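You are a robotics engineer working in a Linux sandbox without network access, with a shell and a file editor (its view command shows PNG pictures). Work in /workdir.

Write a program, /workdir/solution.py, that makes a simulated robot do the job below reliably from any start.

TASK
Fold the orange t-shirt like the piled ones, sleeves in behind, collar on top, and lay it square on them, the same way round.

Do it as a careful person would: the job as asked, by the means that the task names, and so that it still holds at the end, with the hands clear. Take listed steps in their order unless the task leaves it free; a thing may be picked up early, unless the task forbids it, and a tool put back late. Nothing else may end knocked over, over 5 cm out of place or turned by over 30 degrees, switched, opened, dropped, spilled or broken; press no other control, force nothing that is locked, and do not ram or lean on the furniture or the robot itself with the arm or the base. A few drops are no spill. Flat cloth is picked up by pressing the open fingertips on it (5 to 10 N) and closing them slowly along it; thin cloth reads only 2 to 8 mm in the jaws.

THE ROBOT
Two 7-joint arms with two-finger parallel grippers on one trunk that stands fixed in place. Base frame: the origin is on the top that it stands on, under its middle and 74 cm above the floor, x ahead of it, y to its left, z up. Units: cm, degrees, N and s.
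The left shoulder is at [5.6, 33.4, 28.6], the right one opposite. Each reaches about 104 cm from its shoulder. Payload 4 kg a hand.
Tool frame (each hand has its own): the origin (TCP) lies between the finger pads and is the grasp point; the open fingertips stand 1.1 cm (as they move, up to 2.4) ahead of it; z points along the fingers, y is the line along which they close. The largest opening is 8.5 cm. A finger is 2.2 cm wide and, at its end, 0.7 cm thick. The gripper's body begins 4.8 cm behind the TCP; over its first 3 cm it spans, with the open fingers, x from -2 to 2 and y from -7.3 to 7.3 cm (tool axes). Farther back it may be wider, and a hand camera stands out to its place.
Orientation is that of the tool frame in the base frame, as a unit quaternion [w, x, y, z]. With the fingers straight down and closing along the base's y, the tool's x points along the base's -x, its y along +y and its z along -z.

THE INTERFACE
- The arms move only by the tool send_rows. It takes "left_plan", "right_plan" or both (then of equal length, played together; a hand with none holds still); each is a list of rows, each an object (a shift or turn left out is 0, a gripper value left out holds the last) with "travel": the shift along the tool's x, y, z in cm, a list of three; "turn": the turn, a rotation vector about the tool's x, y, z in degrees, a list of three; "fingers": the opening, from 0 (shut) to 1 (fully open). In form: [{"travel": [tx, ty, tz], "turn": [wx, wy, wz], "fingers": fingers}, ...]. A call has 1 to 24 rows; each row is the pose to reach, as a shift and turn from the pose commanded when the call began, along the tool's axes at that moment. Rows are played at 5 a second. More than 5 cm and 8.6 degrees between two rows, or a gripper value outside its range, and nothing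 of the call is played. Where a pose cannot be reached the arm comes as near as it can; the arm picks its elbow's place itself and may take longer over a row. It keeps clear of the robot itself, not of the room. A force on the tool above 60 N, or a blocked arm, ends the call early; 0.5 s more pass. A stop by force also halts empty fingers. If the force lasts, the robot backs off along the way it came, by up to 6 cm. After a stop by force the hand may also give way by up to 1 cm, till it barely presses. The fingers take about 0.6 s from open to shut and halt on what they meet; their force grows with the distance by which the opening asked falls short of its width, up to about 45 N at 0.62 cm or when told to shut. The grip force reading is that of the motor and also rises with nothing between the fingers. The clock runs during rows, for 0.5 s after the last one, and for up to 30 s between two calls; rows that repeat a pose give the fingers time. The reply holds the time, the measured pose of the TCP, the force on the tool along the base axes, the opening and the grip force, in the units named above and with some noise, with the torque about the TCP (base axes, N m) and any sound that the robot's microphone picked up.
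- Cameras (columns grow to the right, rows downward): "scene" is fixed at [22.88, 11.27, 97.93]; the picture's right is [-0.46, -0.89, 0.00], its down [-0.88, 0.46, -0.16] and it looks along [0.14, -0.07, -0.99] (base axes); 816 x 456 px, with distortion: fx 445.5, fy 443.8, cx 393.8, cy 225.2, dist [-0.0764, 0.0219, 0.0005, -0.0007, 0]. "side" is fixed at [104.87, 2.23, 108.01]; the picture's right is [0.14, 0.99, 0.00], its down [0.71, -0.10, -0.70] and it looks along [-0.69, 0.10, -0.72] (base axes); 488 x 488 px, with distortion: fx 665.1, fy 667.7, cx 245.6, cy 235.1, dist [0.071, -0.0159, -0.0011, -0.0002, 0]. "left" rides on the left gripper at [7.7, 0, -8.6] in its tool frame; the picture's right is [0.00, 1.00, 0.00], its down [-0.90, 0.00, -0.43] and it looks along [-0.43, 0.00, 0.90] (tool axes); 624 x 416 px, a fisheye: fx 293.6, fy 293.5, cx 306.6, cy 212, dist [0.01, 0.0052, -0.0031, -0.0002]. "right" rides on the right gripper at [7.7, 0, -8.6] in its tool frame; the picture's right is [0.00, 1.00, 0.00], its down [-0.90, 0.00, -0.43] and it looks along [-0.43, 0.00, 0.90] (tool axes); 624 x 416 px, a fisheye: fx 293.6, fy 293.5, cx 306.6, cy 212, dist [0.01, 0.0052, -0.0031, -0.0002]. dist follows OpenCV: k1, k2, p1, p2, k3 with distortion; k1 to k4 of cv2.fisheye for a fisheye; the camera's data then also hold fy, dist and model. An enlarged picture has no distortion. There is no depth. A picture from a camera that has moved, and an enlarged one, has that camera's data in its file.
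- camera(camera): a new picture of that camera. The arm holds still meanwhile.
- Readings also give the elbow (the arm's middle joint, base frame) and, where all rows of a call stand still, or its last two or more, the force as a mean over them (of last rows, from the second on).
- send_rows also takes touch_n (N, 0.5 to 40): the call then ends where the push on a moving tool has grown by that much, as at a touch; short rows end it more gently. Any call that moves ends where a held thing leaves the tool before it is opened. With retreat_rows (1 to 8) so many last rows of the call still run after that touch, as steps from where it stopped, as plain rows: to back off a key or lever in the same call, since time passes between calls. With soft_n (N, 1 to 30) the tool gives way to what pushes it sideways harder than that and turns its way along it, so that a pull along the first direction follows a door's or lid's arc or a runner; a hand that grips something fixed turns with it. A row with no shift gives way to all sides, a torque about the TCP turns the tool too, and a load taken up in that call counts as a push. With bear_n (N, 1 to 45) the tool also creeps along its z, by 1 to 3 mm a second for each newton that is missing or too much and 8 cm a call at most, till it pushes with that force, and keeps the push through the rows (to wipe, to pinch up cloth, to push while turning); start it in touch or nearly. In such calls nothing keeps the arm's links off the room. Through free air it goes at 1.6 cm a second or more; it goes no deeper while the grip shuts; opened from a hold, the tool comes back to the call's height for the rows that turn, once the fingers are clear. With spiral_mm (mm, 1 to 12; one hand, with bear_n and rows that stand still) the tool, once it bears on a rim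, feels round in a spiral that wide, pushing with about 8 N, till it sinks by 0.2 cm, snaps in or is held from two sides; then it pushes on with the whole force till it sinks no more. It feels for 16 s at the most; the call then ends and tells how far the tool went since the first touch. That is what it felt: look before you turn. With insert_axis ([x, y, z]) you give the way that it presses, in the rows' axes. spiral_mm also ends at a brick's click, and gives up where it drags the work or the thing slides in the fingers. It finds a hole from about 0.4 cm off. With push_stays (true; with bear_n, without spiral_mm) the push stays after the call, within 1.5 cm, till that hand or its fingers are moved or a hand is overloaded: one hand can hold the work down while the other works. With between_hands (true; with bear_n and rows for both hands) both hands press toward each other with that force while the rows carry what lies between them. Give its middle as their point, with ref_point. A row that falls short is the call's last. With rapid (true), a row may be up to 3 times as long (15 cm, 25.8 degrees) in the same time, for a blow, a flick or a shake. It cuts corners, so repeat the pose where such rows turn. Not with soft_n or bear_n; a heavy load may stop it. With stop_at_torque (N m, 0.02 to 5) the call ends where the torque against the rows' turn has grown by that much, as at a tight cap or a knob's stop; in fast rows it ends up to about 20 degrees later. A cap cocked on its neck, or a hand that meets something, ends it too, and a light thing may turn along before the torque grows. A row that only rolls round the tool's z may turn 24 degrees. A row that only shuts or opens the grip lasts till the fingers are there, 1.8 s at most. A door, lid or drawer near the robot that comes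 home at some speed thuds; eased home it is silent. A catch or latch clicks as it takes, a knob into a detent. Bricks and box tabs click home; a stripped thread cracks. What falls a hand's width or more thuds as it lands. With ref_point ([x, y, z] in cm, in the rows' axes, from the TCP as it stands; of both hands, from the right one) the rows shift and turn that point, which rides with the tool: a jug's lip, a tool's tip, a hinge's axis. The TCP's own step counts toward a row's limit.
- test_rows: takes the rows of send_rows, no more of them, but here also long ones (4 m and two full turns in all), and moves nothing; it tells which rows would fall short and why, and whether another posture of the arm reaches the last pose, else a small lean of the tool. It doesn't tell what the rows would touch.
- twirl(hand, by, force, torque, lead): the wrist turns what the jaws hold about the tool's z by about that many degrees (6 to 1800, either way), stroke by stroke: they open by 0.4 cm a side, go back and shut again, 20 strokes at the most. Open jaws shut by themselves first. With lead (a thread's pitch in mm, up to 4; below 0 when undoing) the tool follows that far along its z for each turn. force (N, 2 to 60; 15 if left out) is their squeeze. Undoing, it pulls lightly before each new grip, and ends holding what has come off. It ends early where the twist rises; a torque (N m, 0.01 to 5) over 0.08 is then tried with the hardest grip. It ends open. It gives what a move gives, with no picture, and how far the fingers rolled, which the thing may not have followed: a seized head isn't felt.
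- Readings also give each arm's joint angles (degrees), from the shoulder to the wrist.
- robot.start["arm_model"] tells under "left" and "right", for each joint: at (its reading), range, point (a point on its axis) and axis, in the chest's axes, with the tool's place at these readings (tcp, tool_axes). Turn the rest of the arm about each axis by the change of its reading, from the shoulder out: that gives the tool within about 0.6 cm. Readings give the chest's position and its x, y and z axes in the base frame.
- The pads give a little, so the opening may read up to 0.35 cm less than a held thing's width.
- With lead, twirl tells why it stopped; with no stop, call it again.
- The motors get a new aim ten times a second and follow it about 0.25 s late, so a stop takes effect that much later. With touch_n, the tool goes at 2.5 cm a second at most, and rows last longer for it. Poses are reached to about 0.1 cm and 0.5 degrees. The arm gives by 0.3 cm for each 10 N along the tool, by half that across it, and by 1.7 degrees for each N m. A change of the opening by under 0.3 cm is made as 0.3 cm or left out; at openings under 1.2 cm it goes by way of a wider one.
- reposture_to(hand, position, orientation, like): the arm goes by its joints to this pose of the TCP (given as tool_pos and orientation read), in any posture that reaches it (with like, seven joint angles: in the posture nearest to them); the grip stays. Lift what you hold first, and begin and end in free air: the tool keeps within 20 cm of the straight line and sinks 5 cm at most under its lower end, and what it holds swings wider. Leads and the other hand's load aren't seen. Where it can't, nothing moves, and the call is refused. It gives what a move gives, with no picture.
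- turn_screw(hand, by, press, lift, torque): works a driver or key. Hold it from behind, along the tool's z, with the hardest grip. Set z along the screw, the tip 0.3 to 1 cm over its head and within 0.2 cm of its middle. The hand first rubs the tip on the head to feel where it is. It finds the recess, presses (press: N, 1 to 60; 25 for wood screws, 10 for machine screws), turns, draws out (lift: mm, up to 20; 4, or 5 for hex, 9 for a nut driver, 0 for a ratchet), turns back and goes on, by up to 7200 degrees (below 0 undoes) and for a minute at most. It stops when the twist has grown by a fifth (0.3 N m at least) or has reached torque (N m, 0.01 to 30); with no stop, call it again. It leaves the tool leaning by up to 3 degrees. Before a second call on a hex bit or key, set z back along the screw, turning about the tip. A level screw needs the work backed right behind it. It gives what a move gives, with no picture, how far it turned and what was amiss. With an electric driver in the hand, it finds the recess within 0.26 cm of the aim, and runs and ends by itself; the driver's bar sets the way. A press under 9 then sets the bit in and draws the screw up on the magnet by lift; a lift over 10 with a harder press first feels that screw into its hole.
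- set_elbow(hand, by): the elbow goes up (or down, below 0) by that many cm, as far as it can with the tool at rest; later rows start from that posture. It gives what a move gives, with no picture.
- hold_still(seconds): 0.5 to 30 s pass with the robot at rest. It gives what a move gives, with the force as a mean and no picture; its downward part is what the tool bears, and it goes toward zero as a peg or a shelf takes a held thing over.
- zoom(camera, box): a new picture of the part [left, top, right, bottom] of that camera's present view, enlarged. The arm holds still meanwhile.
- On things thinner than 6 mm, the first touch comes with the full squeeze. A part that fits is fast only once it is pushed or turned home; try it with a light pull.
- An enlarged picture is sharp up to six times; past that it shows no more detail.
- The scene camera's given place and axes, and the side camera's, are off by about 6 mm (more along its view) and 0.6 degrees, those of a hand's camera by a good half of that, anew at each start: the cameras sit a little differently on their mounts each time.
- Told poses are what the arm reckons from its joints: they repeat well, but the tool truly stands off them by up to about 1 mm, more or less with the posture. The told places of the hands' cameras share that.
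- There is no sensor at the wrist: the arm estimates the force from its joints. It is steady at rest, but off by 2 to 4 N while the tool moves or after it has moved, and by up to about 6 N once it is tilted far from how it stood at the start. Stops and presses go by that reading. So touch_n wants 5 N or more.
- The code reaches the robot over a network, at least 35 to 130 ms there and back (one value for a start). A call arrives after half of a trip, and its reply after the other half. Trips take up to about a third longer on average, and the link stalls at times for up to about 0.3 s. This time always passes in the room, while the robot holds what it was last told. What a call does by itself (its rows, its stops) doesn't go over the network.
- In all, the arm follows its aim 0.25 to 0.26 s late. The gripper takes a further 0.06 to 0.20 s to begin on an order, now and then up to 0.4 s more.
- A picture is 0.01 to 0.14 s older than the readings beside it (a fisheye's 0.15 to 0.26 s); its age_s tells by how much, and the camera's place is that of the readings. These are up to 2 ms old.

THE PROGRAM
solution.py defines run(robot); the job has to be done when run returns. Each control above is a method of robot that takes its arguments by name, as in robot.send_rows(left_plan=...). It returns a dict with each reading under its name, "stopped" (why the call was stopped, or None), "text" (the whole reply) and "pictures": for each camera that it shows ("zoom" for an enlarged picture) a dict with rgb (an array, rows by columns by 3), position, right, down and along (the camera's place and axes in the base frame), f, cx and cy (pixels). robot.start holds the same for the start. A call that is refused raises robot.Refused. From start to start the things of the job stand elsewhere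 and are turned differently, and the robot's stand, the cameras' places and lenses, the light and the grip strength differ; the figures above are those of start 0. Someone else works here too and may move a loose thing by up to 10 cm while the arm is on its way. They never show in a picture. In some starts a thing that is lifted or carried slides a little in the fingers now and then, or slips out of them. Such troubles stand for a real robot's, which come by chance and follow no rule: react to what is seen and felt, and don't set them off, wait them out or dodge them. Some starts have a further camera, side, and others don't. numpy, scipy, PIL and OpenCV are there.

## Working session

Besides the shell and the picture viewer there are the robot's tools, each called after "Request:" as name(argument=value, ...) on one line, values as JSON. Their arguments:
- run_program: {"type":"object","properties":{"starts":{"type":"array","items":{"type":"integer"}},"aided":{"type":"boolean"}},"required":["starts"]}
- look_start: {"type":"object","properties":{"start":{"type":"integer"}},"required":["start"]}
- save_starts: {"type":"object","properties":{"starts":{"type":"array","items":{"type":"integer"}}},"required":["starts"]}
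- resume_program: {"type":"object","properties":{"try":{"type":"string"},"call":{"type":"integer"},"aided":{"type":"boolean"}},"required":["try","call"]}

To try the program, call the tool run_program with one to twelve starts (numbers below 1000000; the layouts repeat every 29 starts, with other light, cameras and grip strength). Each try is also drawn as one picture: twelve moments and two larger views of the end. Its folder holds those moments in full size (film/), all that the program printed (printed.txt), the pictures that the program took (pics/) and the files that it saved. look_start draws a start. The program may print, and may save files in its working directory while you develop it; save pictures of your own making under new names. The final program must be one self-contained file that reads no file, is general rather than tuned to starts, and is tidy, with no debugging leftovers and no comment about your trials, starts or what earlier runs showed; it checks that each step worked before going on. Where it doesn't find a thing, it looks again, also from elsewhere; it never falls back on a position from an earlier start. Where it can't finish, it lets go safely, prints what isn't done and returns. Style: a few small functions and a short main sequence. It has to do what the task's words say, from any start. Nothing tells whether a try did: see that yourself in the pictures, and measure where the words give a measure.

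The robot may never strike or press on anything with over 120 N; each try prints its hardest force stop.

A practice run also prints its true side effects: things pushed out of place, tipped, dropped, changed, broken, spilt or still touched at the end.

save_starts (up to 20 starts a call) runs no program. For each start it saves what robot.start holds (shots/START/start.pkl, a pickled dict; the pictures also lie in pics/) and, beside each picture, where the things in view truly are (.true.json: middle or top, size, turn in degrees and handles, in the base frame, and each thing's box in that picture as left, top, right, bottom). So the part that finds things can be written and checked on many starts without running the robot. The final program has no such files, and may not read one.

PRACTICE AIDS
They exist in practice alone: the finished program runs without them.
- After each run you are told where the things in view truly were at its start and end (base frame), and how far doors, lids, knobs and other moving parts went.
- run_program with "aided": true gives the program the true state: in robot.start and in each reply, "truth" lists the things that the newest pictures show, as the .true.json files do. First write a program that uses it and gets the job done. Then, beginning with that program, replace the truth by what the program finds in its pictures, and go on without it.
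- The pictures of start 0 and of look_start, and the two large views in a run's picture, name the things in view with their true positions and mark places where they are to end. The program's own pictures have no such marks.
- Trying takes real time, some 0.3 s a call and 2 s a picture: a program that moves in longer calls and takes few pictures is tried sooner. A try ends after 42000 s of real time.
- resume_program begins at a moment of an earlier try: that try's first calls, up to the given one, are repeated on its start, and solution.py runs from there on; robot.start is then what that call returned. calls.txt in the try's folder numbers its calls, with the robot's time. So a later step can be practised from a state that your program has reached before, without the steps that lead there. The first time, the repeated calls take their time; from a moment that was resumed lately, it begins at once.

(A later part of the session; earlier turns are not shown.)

```bash
cd /workdir; cat src/c_arm.py
```

```text
# ---------------------------------------------------------------- arms

HANDS = ("left", "right")
OTHER = {"left": "right", "right": "left"}
BASE = {"left": 6 + 33j, "right": 6 - 33j}
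FOOTINGS = np.array([0, *BASE.values()])
SHOULDER_HEIGHT, UPPER_ARM, FOREARM = 28.6, 42.1, 31.4
TIP, WRIST = 2.4, 33.4  # from the shut fingertips back to the TCP, and to the wrist
HAND_BALLS = np.array([[0, 0, -2, 2], [0, 2.6, -7, 2.8], [0, -2.6, -7, 2.8], [0, 0, -12.5, 4.3], [0, 0, -19, 4.6],
                       [0, 0, -26, 4.6], [0, 0, -WRIST, 5.2], [7.7, 0, -12, 2.7], [5.5, 2.5, -18.5, 3],
                       [5.5, -2.5, -18.5, 3]])
FIXED_BALLS = np.array([[0, 0, 3, 6], [2, 0, 10, 5], [-13, 0, 70, 12]] + [[-z / 4, 0, z, 3] for z in range(18, 60, 7)]
                       + [[base.real, base.imag, z, 5] for base in BASE.values() for z in (4, 12, 20, 28)])
LOW, HOVER, FARTHEST = 9, 12, 68  # heights of the fingertips, and how far ahead any part of an arm may go
LEANS = np.r_[0, (np.array([[10], [22], [35], [50]]) * heading(np.arange(0, 360, 30))).ravel()]


def make_pose(place, height, yaw, lean=0):
    return np.stack(np.broadcast_arrays(np.real(place), np.imag(place), height, yaw, np.real(lean), np.imag(lean)), -1)


def place_of(pose):
    return pose[..., 0] + 1j * pose[..., 1]


def raised(pose, by):
    return pose + make_pose(0, by, 0)


def turned(poses):
    """The tool's rotations at these poses."""
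    _, _, _, yaw, lean_x, lean_y = np.reshape(poses, (-1, 6)).T
    upright = Rotation.from_euler("xz", np.c_[np.full_like(yaw, 180), yaw], degrees=True)
    return Rotation.from_rotvec(np.c_[lean_y, -lean_x, 0 * yaw], degrees=True) * upright


def dot(a, b):
    return (a * b).sum(-1, keepdims=True)


def normed(vectors):
    return vectors / np.sqrt(dot(vectors, vectors) + 1e-9)


def gaps(balls, others):
    """The least gap between each set of balls and each other set."""
    a, b = balls.reshape(-1, 4), others.reshape(-1, 4)
    squares = dot(a[:, :3], a[:, :3]) + dot(b[:, :3], b[:, :3]).T - 2 * a[:, :3] @ b[:, :3].T
    gap = np.sqrt(over(squares)) - a[:, 3:] - b[:, 3]
    return gap.reshape(*balls.shape[:2], *others.shape[:2]).min((1, 3))


def posture(hand, poses):
    """How awkward these poses are for the arm with its elbow up, and balls that cover the arm."""
    poses = np.reshape(poses, (-1, 6))
    axes = turned(poses).as_matrix()
    centres = poses[:, None, :3] + HAND_BALLS[:, :3] @ axes.transpose(0, 2, 1)
    shoulder, wrist = np.r_[xy(BASE[hand]), SHOULDER_HEIGHT], centres[:, 6]
    span, line = np.linalg.norm(wrist - shoulder, axis=1, keepdims=True), normed(wrist - shoulder)
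    along = (UPPER_ARM ** 2 - FOREARM ** 2 + span ** 2) / (2 * span)
    elbow = shoulder + along * line + np.sqrt(over(UPPER_ARM ** 2 - along ** 2)) * normed([0, 0, 1] - line * line[:, 2:])
    forearm, fingers = normed(wrist - elbow), axes[..., 2]
    hinge, outward = normed(np.cross(fingers, forearm)), place_of(wrist) - BASE[hand]
    bend = np.degrees(np.arccos(np.clip(dot(forearm, fingers)[:, 0], -1, 1)))
    roll = np.degrees(np.arccos(np.clip(dot(hinge, axes[..., 1])[:, 0], -1, 1)))
    roll = np.maximum(roll, np.abs(poses[:, 3] - bearing(outward)))
    links = np.stack([start + share * (elbow - start) for start in (wrist, shoulder + 0 * wrist)
                      for share in (0.25, 0.5, 0.75)] + [elbow], 1)
    balls = np.concatenate([np.dstack([centres, 0 * centres[..., 0] + HAND_BALLS[:, 3]]),
                            np.dstack([links, 0 * links[..., 0] + 5.2])], 1)
    room = np.minimum(gaps(balls[:, :13], FIXED_BALLS[None])[:, 0], (balls[:, 1:, 2] - balls[:, 1:, 3]).min(1))
    excess = [29.5 - span[:, 0], span[:, 0] - 68, (bend - 102) / 3, (25 - bend) / 4, (roll - 130) / 9,
              (20 - np.abs(outward)) / 3, 1.5 * (2.5 - room), (balls[..., 0] + balls[..., 3]).max(1) - FARTHEST]
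    return (over(np.array(excess)) ** 2).sum(0), balls


class Course:
    """A hand's way with the leans it could take at each pose; at low ones both fingertips stay level."""

    def __init__(self, hand, way, surcharge=0):
        low = way[:, 2:3] < LOW
        self.leans = np.where(low, heading(way[:, 3:4]) * np.linspace(-42, 42, len(LEANS)), LEANS)
        self.hand, self.poses = hand, way[:, None] + make_pose(0, 0, 0, self.leans)
        strain, balls = posture(hand, self.poses)
        self.costs = strain.reshape(self.leans.shape) + np.abs(self.leans) ** 2 / np.where(low, 900, 2400) + surcharge / len(way)
        if low[0]:
            self.costs[0] += posture(hand, raised(self.poses[0], HOVER))[0]
        self.balls = balls.reshape(*self.leans.shape, -1, 4)
        self.least = self.costs.min(1).sum()


def fit_pair(first, second, limit=np.inf):
    """The leans with which two courses stay in reach and clear of each other: the cost and the ways."""
    total, chosen = 0, []
    for k in range(len(first.poses)):
        costs = [course.costs[k].copy() for course in (first, second)]
        for cost, course, last in zip(costs, (first, second), chosen[-1] if chosen else ()):
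            cost += np.abs(course.leans[k] - course.leans[k - 1, last]) ** 2 / 900
        for spread in (0, 6):
            a, b = (np.flatnonzero(cost <= cost.min() + spread) for cost in costs)
            clash = over(5 - gaps(first.balls[k, a], second.balls[k, b])) ** 2
            if not clash.any():
                break
        both = costs[0][a, None] + costs[1][b] + clash
        i, j = np.unravel_index(both.argmin(), both.shape)
        total += both[i, j]
        chosen.append((a[i], b[j]))
        if total > limit:
            return np.inf, None
    steps = np.arange(len(chosen))
    return total, {course.hand: course.poses[steps, pick] for course, pick in zip((first, second), zip(*chosen))}


def best_pair(pairs):
    best = np.inf, None
    for first, second in sorted(pairs, key=lambda pair: pair[0].least + pair[1].least):
        if first.least + second.least < best[0]:
            best = min(best, fit_pair(first, second, best[0]), key=lambda result: result[0])
    return best


def pinch_courses(hand, way, twists):
    """The courses of a hand for a way that begins with a pinch: either way round, and a little twisted."""
    for flip, twist in itertools.product((0, 180), twists):
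        course = way + make_pose(0, 0, flip + twist)
        off = course[:, 3] - bearing(place_of(course) - BASE[hand])
        course[:, 3] -= 360 * round((off.min() + off.max()) / 720)
        yield Course(hand, course, (twist / 22) ** 2)


def rest_pose(hand):
    outward = heading(10 * np.sign(BASE[hand].imag))
    return make_pose(BASE[hand] + 27 * outward, 44, bearing(outward))


def plan_ways(ways, twists=(0, -25, 25)):
    """Fit yaws and leans to the hands' ways: the cost, and each hand's poses. A hand with no way rests."""
    stops = len(next(iter(ways.values())))
    ways = {hand: ways.get(hand, np.tile(rest_pose(hand), (stops, 1))) for hand in HANDS}
    courses = [pinch_courses(hand, way, twists) if way[0, 2] < LOW else [Course(hand, way)] for hand, way in ways.items()]
    return best_pair(itertools.product(*courses))


def reach_cost(hand, places, height=0):
    """A quick guess at how awkward it is to work at these places."""
    distance = np.abs(places - BASE[hand])
    near, far = over(30 - height / 4 - distance), over(distance - 64 + height / 4)
    return (near / 7) ** 2 + (over(near - 8) / 3) ** 2 + (far / 9) ** 2 + (over(19 - np.abs(places)) / 3) ** 2 + (over(12 - np.real(places)) / 4) ** 2


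def pair_cost(left, right, height=0):
    """A quick guess at how awkward it is to have the hands at these places together."""
    apart = []
    for sign, hand, own, other in ((-1, "left", left, right), (1, "right", right, left)):
        seen = (other - BASE[hand]) * np.conj(unit(own - BASE[hand]))
        apart.append(np.where(seen.real < np.abs(own - BASE[hand]), sign * seen.imag, np.abs(own - other)))
    crossing = (over(15 - np.minimum(*apart)) / 5) ** 2
    return reach_cost("left", left, height) + reach_cost("right", right, height) + crossing


class Rig:
    """The robot, moved by poses of the fingertips."""

    def __init__(self, robot):
        self.robot, self.state = robot, dict(robot.start)
        self.yaw, self.holding = dict.fromkeys(HANDS, 0), set()

    def call(self, control, **arguments):
        reply = getattr(self.robot, control)(**arguments)
        self.state.update(reply)
        return reply

    def picture(self, hand):
        return self.call("camera", camera=hand)["pictures"][hand]

    def tool(self, hand):
        return np.array(self.state[hand + "_tool_pos"]), Rotation.from_quat(np.roll(self.state[hand + "_orientation"], -1))

    def pose(self, hand):
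        position, rotation = self.tool(hand)
        fingers = rotation.apply([0, 0, 1])
        lean = unit(place_of(fingers)) * np.degrees(np.arccos(np.clip(-fingers[2], -1, 1)))
        yaw = -bearing(place_of((turned(make_pose(0, 0, 0, lean))[0].inv() * rotation).apply([1, 0, 0])))
        tip = position + TIP * fingers
        return make_pose(place_of(tip), tip[2], self.yaw[hand] + wrap(yaw - self.yaw[hand]), lean)

    def holds(self, hand):
        return 0.12 < self.state[hand + "_grip_width"] < 2.4

    def settle(self, hand, pose):
        """Go to a pose by the joints, with the elbow up and the wrist in the middle of its range."""
        rotation, swivel = turned(pose)[0], float(-np.sign(BASE[hand].imag) * pose[3])
        self.call("reposture_to", hand=hand, position=(pose[:3] - rotation.apply([0, 0, TIP])).tolist(),
                  orientation=np.roll(rotation.as_quat(), 1).tolist(), like=[swivel, 15, 0, 90, 0, 75, 0])
        self.yaw[hand] = pose[3]

    def rows(self, hand, poses, openings):
        position, rotation = self.tool(hand)
        goals = turned(poses)
        travels = rotation.inv().apply(poses[:, :3] - goals.apply([0, 0, TIP]) - position)
        turns = (rotation.inv() * goals).as_rotvec(degrees=True)
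        return [{"travel": travel.tolist(), "turn": turn.tolist(),
                 **({} if np.isnan(cm) or hand in self.holding else {"fingers": cm / 8.5})}
                for travel, turn, cm in zip(travels, turns, openings)]

    def move(self, ways, openings=np.nan, step=4.4, **options):
        """Lead the hands through their poses together, free ones with these openings (cm); tell if they got there."""
        ways = {hand: np.vstack([self.pose(hand), way]) for hand, way in ways.items()}
        legs = np.abs(np.diff(list(ways.values()), axis=1))
        swing = np.linalg.norm(legs[..., 4:], axis=2) + legs[..., 3]
        counts = np.ceil(np.maximum(np.linalg.norm(legs[..., :3], axis=2) / step, swing / 8.2).max(0) + 1e-6).astype(int)
        times = np.concatenate([k + np.arange(1, count + 1) / count for k, count in enumerate(counts)])
        openings = np.repeat(np.broadcast_to(openings, counts.shape), counts).astype(float)
        for part in np.array_split(np.arange(len(times)), np.ceil(len(times) / 24)):
            poses = {hand: np.array([np.interp(times[part], np.arange(len(way)), column) for column in way.T]).T
                     for hand, way in ways.items()}
            plans = {hand + "_plan": self.rows(hand, poses[hand], openings[part]) for hand in ways}
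            stopped = self.call("send_rows", **plans, **options)["stopped"]
            self.yaw.update({hand: poses[hand][:, 3].mean() for hand in ways})
            self.yaw.update({hand: self.pose(hand)[3] for hand in ways})
            if stopped or any(np.linalg.norm(self.pose(hand)[:3] - poses[hand][-1, :3]) > 1.5 for hand in ways):
                return False
        return True

    def glide(self, ways, openings=np.nan):
        """Like move, with the hands leaning further where reach or the other hand asks for it."""
        stops = len(next(iter(ways.values())))
        _, fitted = fit_pair(*(Course(hand, ways.get(hand, np.tile(self.pose(hand), (stops, 1)))) for hand in HANDS))
        return self.move({hand: fitted[hand] for hand in ways}, openings)

    def travel(self, goals, openings=np.nan):
        """Bring hands to new poses through free air, together or one after the other."""
        shares = np.linspace(0, 1, 7)[:, None]
        ways = {hand: self.pose(hand) + shares * (goals.get(hand, self.pose(hand)) - self.pose(hand)) for hand in HANDS}
        for hand in goals:
            ways[hand][1:-1, 2] = np.maximum(ways[hand][1:-1, 2], HOVER)
        together, early, late = np.arange(1, 7), np.minimum(np.arange(1, 13), 6), over(np.arange(-5, 7))
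        timings = [(together, together)] + [(early, late), (late, early)] * (len(goals) == 2)
        _, fitted = best_pair([[Course(hand, ways[hand][timing], len(timing) / 6)
                                for hand, timing in zip(HANDS, pair)] for pair in timings])
        if not self.move({hand: np.vstack([fitted[hand][:-1], goals[hand]]) for hand in goals}, openings):
            raise Setback("a hand did not get to its place")
```

```bash
cd /workdir; cat src/d_job.py
```

```text
# ---------------------------------------------------------------- places

SURVEY = (43 + 26j, 43 - 26j)
HANGING = 4  # the stop of a route at which the cloth hangs ready to be laid
STRIP = 9.2  # half the width of the folded shirt
FLAT = trace([*UPPER_EDGE[0][3:], HEM, np.conj(HEM), *mirrored(UPPER_EDGE)[0][:-3]], 6)


class Scene:
    """The table and the pile as last seen."""

    def __init__(self, pictures):
        top, self.foreign = find_table(pictures)
        self.edge, self.pile = depth_in(top), None
        self.clear = self.clearance()

    def clearance(self):
        taken = self.foreign | (np.abs(MAP[..., None] - FOOTINGS) < 6).any(2)
        return -depth_in(taken | self.on_pile(MAP))

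    def on_pile(self, places, margin=0.5):
        if not self.pile:
            return np.zeros(np.shape(places), bool)
        return (np.abs(xy(self.pile.frame.local(places))) < np.array(self.pile[1:]) / 2 + margin).all(-1)

    def note_pile(self, picture):
        """Take the pile's place from a picture; tell if it shows that, or shows the pile where it was."""
        view = read_view(picture, PILE_TOP - 1.2)
        pile = find_pile(view)
        if pile:
            self.pile = pile
            self.clear = self.clearance()
        return bool(pile) or area(view.blue) > 250 and self.on_pile(MAP[view.blue], 1).mean() > 0.97

    def sites(self):
        """All the frames worth trying on the table, in a column."""
        spots = MAP[::10, ::10][(self.edge[::10, ::10] > 0) & (self.clear[::10, ::10] > 0)]
        spots = spots[(spots.real > 8) & (np.abs(spots) < 70)]
        return Frame(*(grid.reshape(-1, 1) for grid in np.meshgrid(spots, heading(np.arange(0, 360, 10)))))

    def crowding(self, places):
        """How badly cloth at each row of places would hang over the edge or lie against something."""
        costs = (over(1 - lookup(self.edge, places)) / 3) ** 2 + (over(2.5 - lookup(self.clear, places)) / 2) ** 2
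        return costs.sum(-1)

    def straying(self, places, height):
        """How badly a hand at these places would leave the free part of the table."""
        off = over(4 - lookup(self.edge, places))
        if np.ndim(height) or height >= LOW:
            return (np.minimum(off, over(np.abs(places) - 55)) / 2) ** 2
        return ((off + over(5 - lookup(self.clear, places)) + over(np.abs(places) - 58) / 2) / 2) ** 2

    def effort(self, left, right, height=0):
        """How awkward it is to have the hands at each row of places."""
        return (pair_cost(left, right, height) + self.straying(left, height) + self.straying(right, height)).sum(-1)


def choose_site(sites, costs, planner, tries=3):
    """The best of a few promising sites once the ways there are planned: the cost, the site and the ways."""
    results = []
    for _ in range(tries):
        k = np.argmin(costs)
        if results and costs[k] + 1.5 > min(result[0] for result in results):
            break
        site = Frame(sites.origin[k, 0], sites.ahead[k, 0])
        cost, ways = planner(site)
        results.append((cost + costs[k], site, ways))
        alike = (np.abs(sites.origin - site.origin) < 9) & (np.abs(sites.ahead - site.ahead) < 0.4)
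        costs = np.where(alike[:, 0], np.inf, costs)
    return cheapest(results)


def cheapest(results):
    return min(results, key=lambda result: result[0])


def laying_stops(length, drag, floor=0, end=1.0):
    """Distances along a site and heights by which hanging cloth of that length is laid down on it."""
    shares = np.array([0.96, 0.72, 0.48, 0.24])
    along = np.r_[-length - drag - 2, -(length + drag) * shares, -2, 0]
    return along, floor + np.r_[length + 3, length * shares + 0.5, end + 2.5, end]


def route(hold, toward, site, stops, turn):
    """Places, angles and heights from a hold, up over the cloth that lies toward that side, to the stops at a site."""
    along, heights = stops
    peeled, shares = hold.origin + toward * heights[0] / 4, np.array([0, 1 / 3, 2 / 3])
    places = np.r_[hold.origin, peeled + shares * (site.world(along[0]) - peeled), site.world(along)]
    angles = bearing(hold.ahead) + turn * np.r_[0, shares, np.ones(len(along))]
    return places, angles, np.r_[0, 0.7 * heights[0], heights[0] + 3, heights[0] + 3, heights]


def solo_ways(hold, toward, site, stops, twist=0, yaw=0):
    """The two ways for one hand to carry cloth by a hold, turning it either way round."""
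    turn = wrap(bearing(site.ahead / hold.ahead) + twist)
    routes = [route(hold, toward, site, stops, turn + more) for more in (0, -360 * np.sign(turn))]
    return [make_pose(places, heights, angles + yaw) for places, angles, heights in routes]


def pair_ways(hold, toward, site, stops, left, widening=1):
    """Ways for two hands that carry cloth by the places left and -left of a hold, without crossing."""
    start, end = (wrap(bearing(frame.ahead * left / 1j)) for frame in (hold, site))
    places, angles, heights = route(hold, toward, site, stops, end - start)
    left = left * np.where(np.arange(len(places)) > HANGING, widening, 1)
    return {hand: make_pose(places + sign * left * heading(angles), heights, angles + 90)
            for hand, sign in zip(HANDS, (1, -1))}


def carrying_cost(scene, sites, stops, left):
    along, heights = (values[[0, 2, 3, 4]] for values in stops)
    return (0.7 * scene.effort(sites.world(along + left), sites.world(along - left), heights)
            + scene.effort(sites.world(left), sites.world(-left)))


def folding_cost(scene, sites):
    """How awkward it would be to fold a shirt that lies face down at these sites, and to pile it."""
    cost, piling = scene.crowding(sites.world(np.r_[FLAT, -44 + 10j, -44, -44 - 10j])), []
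    for side in (1j, -1j):
        cuffs, hems = sites.world(-14 + side * np.array([21, -3])), sites.world(-39 + side * np.array([12.5, 6]))
        cost += np.minimum(scene.effort(cuffs, hems), scene.effort(hems, cuffs))
        lefts, rights = (sites.world(np.array([-3, -22]) + 7 * across) for across in (side, -side))
        on_pile = pair_cost(*(scene.pile.frame.world(np.array([-8, 8]) + 7 * across) for across in (-side, side)))
        piling.append(scene.effort(lefts, rights) + on_pile.sum())
    return cost + np.minimum(*piling)


# ---------------------------------------------------------------- looking

def look_pose(hand, place, height=46):
    outward = unit(place - BASE[hand])
    distance = np.clip(abs(place - BASE[hand]) - 5, 16, 55)
    return make_pose(BASE[hand] + distance * outward, height, bearing(outward), min(distance - 14, 12) * outward)


def look_at(rig, place, height=46):
    """A picture of a place from the nearer free hand."""
    hand, *others = sorted(set(HANDS) - rig.holding, key=lambda hand: abs(place - BASE[hand]))
    rig.travel({hand: look_pose(hand, place, height), **{other: rest_pose(other) for other in others}}, 8.5)
    return rig.picture(hand)


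def survey(rig):
    """Raise both hands and take stock of the table: the scene, and roughly where the shirt lies."""
    for hand, place in zip(HANDS, SURVEY):
        rig.settle(hand, look_pose(hand, place, 48))
    pictures = [rig.picture(hand) for hand in HANDS]
    shirt, blue = (max(masks, key=area) for masks in zip(*((view.shirt, view.blue) for view in map(read_view, pictures))))
    scene = Scene(pictures)
    look_for_pile(rig, scene, MAP[blue].mean() if blue.any() else 30)
    return scene, MAP[shirt].mean() if shirt.any() else 30


def look_for_pile(rig, scene, guess):
    for place in (guess, guess + 8j, guess - 8j, *SURVEY):
        if scene.note_pile(look_at(rig, place)):
            return scene.pile
    raise Setback("the pile is not in full view")


def look_for_shirt(rig, guess, height=0.4):
    """A view of the whole shirt, looked for at a guess first."""
    for place in (guess, *SURVEY, 25, 20 + 55j, 20 - 55j):
        for looks_left in (2, 1, 0):
            view = read_view(look_at(rig, place), height)
            if area(view.shirt) < 100:
                break
            if not looks_left or area(morph(view.shirt, cv2.MORPH_DILATE, 1) & ~view.seen) < 4:
                return view
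            place = MAP[view.shirt].mean()
    raise Setback("the shirt is nowhere to be seen")


def check_unmoved(rig, hand, shirt, place):
    view = read_view(rig.picture(hand))
    near = view.seen & (np.abs(MAP - place) < 7)
    if area(near & (view.shirt != shirt)) > 0.25 * area(near):
        raise Setback("the shirt has been moved")


# ---------------------------------------------------------------- handling

GAPE = 3.5  # the opening of the fingers as they are set on the cloth


def pinch(rig, scene, ways, shirt, outward=0, thickness=0.4):
    """Take hold where the low ways begin. The finger on the inner side stays put, so the cloth does too."""
    grips = {hand: way[0] for hand, way in ways.items() if way[0, 2] < LOW}
    shifts, landings = {}, {}
    for hand, grip in grips.items():
        axis, floor = heading(grip[3] + 90), PILE_TOP * scene.on_pile(place_of(grip), 1)
        shifts[hand] = make_pose(axis * (outward / axis).real * GAPE / 2, 0, 0)
        landings[hand] = raised(grip + shifts[hand], floor + 1.1 * np.sin(np.radians(np.hypot(*grip[4:]))))
    rig.travel({hand: raised(landings[hand], HOVER) if hand in grips else way[0] for hand, way in ways.items()}, GAPE)
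    for hand, grip in grips.items():
        check_unmoved(rig, hand, shirt, place_of(grip))
    rig.move({hand: [raised(pose, thickness + 0.9)] for hand, pose in landings.items()})
    press_and_close(rig, landings, shifts)
    rig.holding.update(grips)


def press_and_close(rig, landings, shifts):
    for hand, pose in landings.items():
        rig.move({hand: [raised(pose, -1)]}, touch_n=6)
    openings = np.r_[np.linspace(GAPE, 1.3, 4)[1:], 0]
    shares = np.array([1 / 4, 1 / 2, 0.85, 0.85])[:, None]
    rig.move({hand: rig.pose(hand) - shares * shifts[hand] for hand in landings}, openings)


def carry(rig, ways, first=1, last=None, step=4.4):
    """Lead the hands through that part of their ways with the cloth held."""
    arrived = rig.move({hand: way[first:last] for hand, way in ways.items()}, step=step)
    if not all(map(rig.holds, rig.holding)):
        raise Setback("the shirt is not in the fingers")
    if not arrived:
        raise Setback("a hand was held up")


def let_go(rig, onward=0):
    """Open the hands, stroke the pinched edge flat along that way, and lift them."""
    poses = {hand: rig.pose(hand) for hand in rig.holding}
    rig.holding.clear()
    stroke = make_pose(np.array([0, 0.5, 1, 1]) * onward, [0, 0.2, 0.8, HOVER], 0)
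    rig.glide({hand: pose + stroke for hand, pose in poses.items()}, 2.5)


def put_down(rig, scene):
    """Lower whatever is still held on a free part of the table, and let go."""
    if rig.holding:
        middle = np.mean([place_of(rig.pose(hand)) for hand in rig.holding])
        room = np.minimum(np.minimum(scene.edge, scene.clear), 18) - np.abs(MAP - middle) / 4 - over(20 - MAP.real)
        shift = MAP.flat[room.argmax()] - middle
        if any(map(rig.holds, rig.holding)):
            rig.glide({hand: make_pose(place_of(pose) + shift, [max(pose[2], 20), LOW], pose[3])
                      for hand, pose in ((hand, rig.pose(hand)) for hand in rig.holding)})
        let_go(rig)


# ---------------------------------------------------------------- spreading

CORNER_INSET, CORNER_DRAG, FACE_UP, TRAIL_TWIST = 2.0, 6, 5, 20


def outermost(scene, shirt, score):
    """The frame at the point of the outline with the best score, among those that fingers can be set on."""
    ring = outline(shirt)
    hindrance = 4 * over(1 - lookup(scene.edge, ring)) + 2 * over(1.5 - lookup(scene.clear, ring))
    return corner_at(shirt, ring[np.argmax(score(ring) - hindrance)])


def broad_corner(scene, shirt):
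    middle, rounded = MAP[shirt].mean(), depth_in(morph(shirt, cv2.MORPH_OPEN, 3))
    return outermost(scene, shirt, lambda ring: np.abs(ring - middle) + 0.8 * lookup(rounded, ring))


def next_corner(scene, shirt, held, rounds):
    """A corner to try: after a round that failed, the far end of that round or else one that was not held."""
    if not held:
        return broad_corner(scene, shirt)
    if rounds % 3:
        return outermost(scene, shirt, lambda ring: np.abs(ring - held[0]) - np.abs(ring - held[1]) / 2)
    return outermost(scene, shirt, lambda ring: np.abs(ring - MAP[shirt].mean()) - sum(over(12 - np.abs(ring - at)) for at in held))


def draw_out(rig, scene, shirt, corner):
    """Lift the shirt by a corner and trail it along the table; give the frame of that corner."""
    hold, sites, stops = Frame(corner.world(-CORNER_INSET), corner.ahead), scene.sites(), laying_stops(42, CORNER_DRAG)
    ends = [sites.origin, sites.world(-39)][::-1 if scene.pile.frame.ahead.real < 0 else 1]
    costs = scene.effort(*ends) + scene.crowding(sites.world(np.add.outer([-8j, 8j], [-12, -22, -32, -41]).ravel()))
    stop_places, results = sites.world(stops[0][::2]), []
    for hand in HANDS:
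        def planner(site):
            ways = solo_ways(hold, -hold.ahead, site, stops, -TRAIL_TWIST)
            return cheapest([plan_ways({hand: way}, (0, -15, 15)) for way in ways])

        carrying = reach_cost(hand, stop_places, stops[1][::2]) + scene.straying(stop_places, stops[1][::2])
        results.append(choose_site(sites, costs + carrying.sum(1) + reach_cost(hand, hold.origin), planner))
    _, site, ways = cheapest(results)
    pinch(rig, scene, ways, shirt)
    carry(rig, ways, 1, HANGING + 1)
    carry(rig, ways, HANGING + 1)
    let_go(rig)
    return site


def stretch(rig, ways):
    """Draw the hands apart till the hanging cloth is taut, and fit the rest of their ways to that width."""
    outward = {hand: make_pose(unit(place_of(ways[hand][-1] - ways[OTHER[hand]][-1])), 0, 0) for hand in HANDS}
    reach = (52 - abs(place_of(rig.pose("left") - rig.pose("right")))) / 2
    rig.move({hand: [rig.pose(hand) + reach * outward[hand]] for hand in HANDS}, touch_n=5)
    return {hand: way + (dot(rig.pose(hand) - way[-1], outward[hand]) - 0.5) * outward[hand] for hand, way in ways.items()}


def open_out(rig, scene, trail):
    """Take both ends of the trailed shirt, hang it taut and lay it down; give its place and the places held."""
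    shirt = look_for_shirt(rig, trail.world(-20)).shirt
    near = outermost(scene, shirt, lambda ring: trail.local(ring).real - np.abs(trail.local(ring).imag) / 4)
    far = outermost(scene, shirt, lambda ring: np.abs(ring - near.origin))
    span = near.world(-CORNER_INSET) - far.world(-CORNER_INSET)
    sites, stops, results = scene.sites(), laying_stops(32, 3), []
    for nearward, leftward in itertools.product((1j, -1j), repeat=2):
        hold, left = Frame(far.world(-CORNER_INSET) + span / 2, unit(span) / nearward), leftward * abs(span) / 2
        corners = dict(zip(HANDS, (near, far) if nearward == leftward else (far, near)))

        def planner(site):
            ways = pair_ways(hold, 0, site, stops, left, 46 / abs(span))
            for hand, corner in corners.items():
                ways[hand][0, 3] += np.clip(wrap(bearing((corner.ahead / span) ** 2)) / 2, -45, 45)
            return plan_ways(ways, (0, -20, 20))

        shoulders = [sites.world(-8 + 22 * nearward), sites.world(-23 + 8 * nearward)][::round((nearward / leftward).real)]
        cloth = np.array([0, -13, -26, -16, -22, -8]) + nearward * np.array([0, -13, -6, 22, 10, 26])
        costs = carrying_cost(scene, sites, stops, 23 * leftward) + scene.effort(*shoulders) + scene.crowding(sites.world(cloth))
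        costs += sum(over(np.abs(sites.world(-13) - base) - 58)[:, 0] / 6 for base in BASE.values()) ** 2
        costs += np.abs(sites.ahead - hold.ahead)[:, 0] ** 2 / 2 + FACE_UP * (nearward.imag < 0)
        if pair_cost(hold.world(left), hold.world(-left)) < pair_cost(hold.world(-left), hold.world(left)) + 3:
            results.append(choose_site(sites, costs, planner))
    _, site, ways = cheapest(results)
    pinch(rig, scene, ways, shirt)
    carry(rig, ways, 1, HANGING + 1)
    ways = stretch(rig, ways)
    carry(rig, ways, HANGING + 1)
    let_go(rig, 2 * site.ahead)
    return site.world(-13), [place_of(way[-1]) for way in sorted(ways.values(), key=lambda way: abs(place_of(way[0]) - near.origin))]


SHOULDER_GRIP = 12.5


def edge_grips(shirt, frame, across, deeper=0):
    """A hold for two hands, that far across a frame and just inside the cloth's edge ahead; and its left place."""
    local = frame.local(MAP[morph(shirt, cv2.MORPH_OPEN, 1)])
    left, right = (frame.world(local[np.argmax(local.real - 4 * np.abs(local.imag - side))] - GAPE - deeper)
                   for side in (across, -across))
    return Frame((left + right) / 2, unit(left - right) / 1j), 1j * abs(left - right) / 2


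def spread(rig, scene, view, frame, by_shoulders):
    """Lift the shirt by the end that the frame points to, and lay it face down where it can be folded."""
    hold, across = edge_grips(view.shirt, frame, SHOULDER_GRIP if by_shoulders else 13.3)
    outward, length, neck = hold.ahead, 35 if by_shoulders else 38, 7
    if area(view.printed) > 4:
        hold = Frame(hold.origin, -outward)
    sites, stops, results = scene.sites(), laying_stops(length, 3), []
    flats = Frame(sites.world(neck), sites.ahead) if by_shoulders else Frame(sites.world(-length), -sites.ahead)
    folding = folding_cost(scene, flats)
    for left in (across, -across):
        costs = folding + carrying_cost(scene, sites, stops, left) + pair_cost(hold.world(left), hold.world(-left))
        results.append(choose_site(sites, costs, lambda site: plan_ways(pair_ways(hold, -outward, site, stops, left))))
    _, site, ways = cheapest(results)
    pinch(rig, scene, ways, view.shirt, outward)
    carry(rig, ways, 1, HANGING + 1)
    carry(rig, ways, HANGING + 1)
    let_go(rig, 4 * site.ahead)
    return site.world(-14)


def lay_flat(rig, scene, place):
    """Get the shirt to lie flat on its face at a good site; give its frame, at the neck."""
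    held, rounds, spreads = [], 0, 0
    for _ in range(9):
        view = look_for_shirt(rig, place)
        whole, misfit = match(view.shirt, SKIRT + YOKE)
        (upper, upper_misfit), (skirt, skirt_misfit) = (
            min((match(view.shirt, edges) for edges in kinds), key=lambda fit: fit[1])
            for kinds in ((UPPER_EDGE, mirrored(UPPER_EDGE)), (SKIRT,)))
        if misfit < 0.9:
            extra = folding_cost(scene, Frame(*np.reshape(whole, (2, 1, 1))))[0] - folding_cost(scene, scene.sites()).min()
            if area(view.printed) < 4 and extra < 10 + 10 * spreads:
                return whole
            place, spreads = spread(rig, scene, view, whole, True), spreads + 1
        elif upper_misfit < 0.65:
            place, spreads = spread(rig, scene, view, upper, True), spreads + 1
        elif skirt_misfit < 0.75:
            by_shoulders = skirt.local(MAP[view.shirt]).real.max() > -5
            place = spread(rig, scene, view, skirt if by_shoulders else Frame(skirt.origin, -skirt.ahead), by_shoulders)
        else:
            trail = draw_out(rig, scene, view.shirt, next_corner(scene, view.shirt, held, rounds))
            (place, held), rounds = open_out(rig, scene, trail), rounds + 1
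    raise Setback("the shirt would not lie flat")


# ---------------------------------------------------------------- folding

def fold_over(rig, scene, shirt, hinge, grips, thickness=0.4, end=1.4):
    """Turn the cloth at the grips over a line through the hinge, toward the way that the hinge points."""
    angles = np.radians([0, 45, 90, 135, 180])
    ways = []
    for grip in hinge.local(np.array(grips)):
        radius = max(-grip.real, 1.5)
        heights = (0.8 * radius + 0.5) * np.sin(angles) + end * angles / np.pi
        ways.append(make_pose(hinge.world(grip + radius * (1 - np.cos(angles))), heights, bearing(hinge.ahead) + 90))
    _, ways = cheapest([plan_ways(dict(zip(order, ways))) for order in (HANDS, HANDS[::-1])])
    pinch(rig, scene, ways, shirt, -hinge.ahead, thickness)
    carry(rig, ways, step=3)
    let_go(rig, 4.5 * hinge.ahead)


def fold_side(rig, scene, frame, side):
    """Fold one side in, sleeve and all, till nothing of it stands out; give the shirt's frame."""
    edges = [NECKLINE, [HEM.real + 6j, HEM.real - 6j]]
    for folds in range(2):
        shirt = look_for_shirt(rig, frame.world(-20)).shirt
        frame, misfit = match(shirt, edges, frame) if folds else (frame, 0)
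        local = frame.local(MAP[shirt & (scene.edge > 1)])
        grips = []
        for part in (local[local.real > -26], local[np.abs(local.real + 39) < 1.2]):
            tip = part[side * part.imag > (side * part.imag).max() - 1.5].mean() if len(part) else 0
            if side * tip.imag + 0.6 > STRIP + (1.5, 2)[folds > 0]:
                grips.append(frame.world(tip - 1j * side * (GAPE - 0.9)))
        if not grips:
            return frame
        fold_over(rig, scene, shirt, Frame(frame.world(1j * side * STRIP), -1j * side * frame.ahead), grips)
    return frame


def transfer(rig, scene, shirt, hold, across, outward, site, stops, thickness):
    plans = [plan_ways(pair_ways(hold, -outward, site, stops, left)) for left in (across, -across)] if FINISH != 6 else [
        plan_ways({hand: way}, (0,)) for hand in HANDS for way in solo_ways(hold, -outward, site, stops, 0, 90)]
    _, ways = cheapest(plans)
    pinch(rig, scene, ways, shirt, outward, thickness)
    carry(rig, ways, 1, 5)
    carry(rig, ways, 5, step=2.5)


FINISH, SIDE_GRIP = 1, 6.8


def pile_up(rig, scene, frame):
    """Halve the strip, collar on top, and lay it on the pile."""
    shirt = look_for_shirt(rig, frame.world(-20), 0.8).shirt
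    strip = box_round(shirt, frame.ahead)
    top = strip.length / 2
    if FINISH == 1:
        hold, across = edge_grips(shirt, strip.frame, SIDE_GRIP)
        pile = look_for_pile(rig, scene, scene.pile.frame.origin).frame
        inset = top - strip.frame.local(hold.origin).real
        length, last = strip.length - inset, 11.2 - inset
        hem = length - (last + 11.2) - 1.5 - 11.2
        stops = (-np.array([hem + 2.5, hem + 0.5, -11.5, -8, 2, last]),
                 PILE_TOP + np.array([length + 3, length - 1.5, last + 12, last + 11, 13, 2.4]))
        transfer(rig, scene, shirt, hold, across, hold.ahead, Frame(pile.origin, -pile.ahead), stops, 0.8)
        let_go(rig, 4 * pile.ahead)
        return
    sign, line = (1, top - 22.2) if FINISH != 5 else (-1, top - 21.2)
    end = Frame(strip.frame.origin, sign * frame.ahead)
    hold, across = edge_grips(shirt, Frame(strip.frame.origin, sign * strip.frame.ahead), SIDE_GRIP)
    fold_over(rig, scene, shirt, Frame(strip.frame.world(line), -sign * strip.frame.ahead),
              [hold.world(across), hold.world(-across)], 0.8, 2.2)
    shirt = look_for_shirt(rig, end.world(-10), 1.2).shirt
    packet = box_round(shirt, frame.ahead)
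    hold, across = edge_grips(shirt, packet.frame, SIDE_GRIP, 0.5 * (FINISH == 5))
    pile = look_for_pile(rig, scene, scene.pile.frame.origin).frame
    last = packet.frame.local(hold.origin).real
    along, heights = laying_stops(last + packet.length / 2, 1, PILE_TOP, 1.5)
    stops = (sign * (along + last), heights)
    transfer(rig, scene, shirt, hold, across, hold.ahead, Frame(pile.origin, -pile.ahead), stops, 1.6)
    let_go(rig, -4 * sign * pile.ahead)


def misplacement(rig, scene):
    """How far the edges of the shirt lie from those of the pile, in cm."""
    pile = scene.pile
    local = xy(pile.frame.local(outline(look_for_shirt(rig, pile.frame.origin, PILE_TOP + 1).shirt)))
    return np.abs(np.r_[local.max(0), -local.min(0)] - np.tile(pile[1:], 2) / 2).max()


def run(robot):
    rig = Rig(robot)
    scene, place = survey(rig)
    for _ in range(4):
        try:
            frame = lay_flat(rig, scene, place)
            for side in (1, -1):
                frame = fold_side(rig, scene, frame, side)
            pile_up(rig, scene, frame)
            print("off by %.1f" % misplacement(rig, scene))
            return
        except Setback as setback:
            print(setback)
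            put_down(rig, scene)
```

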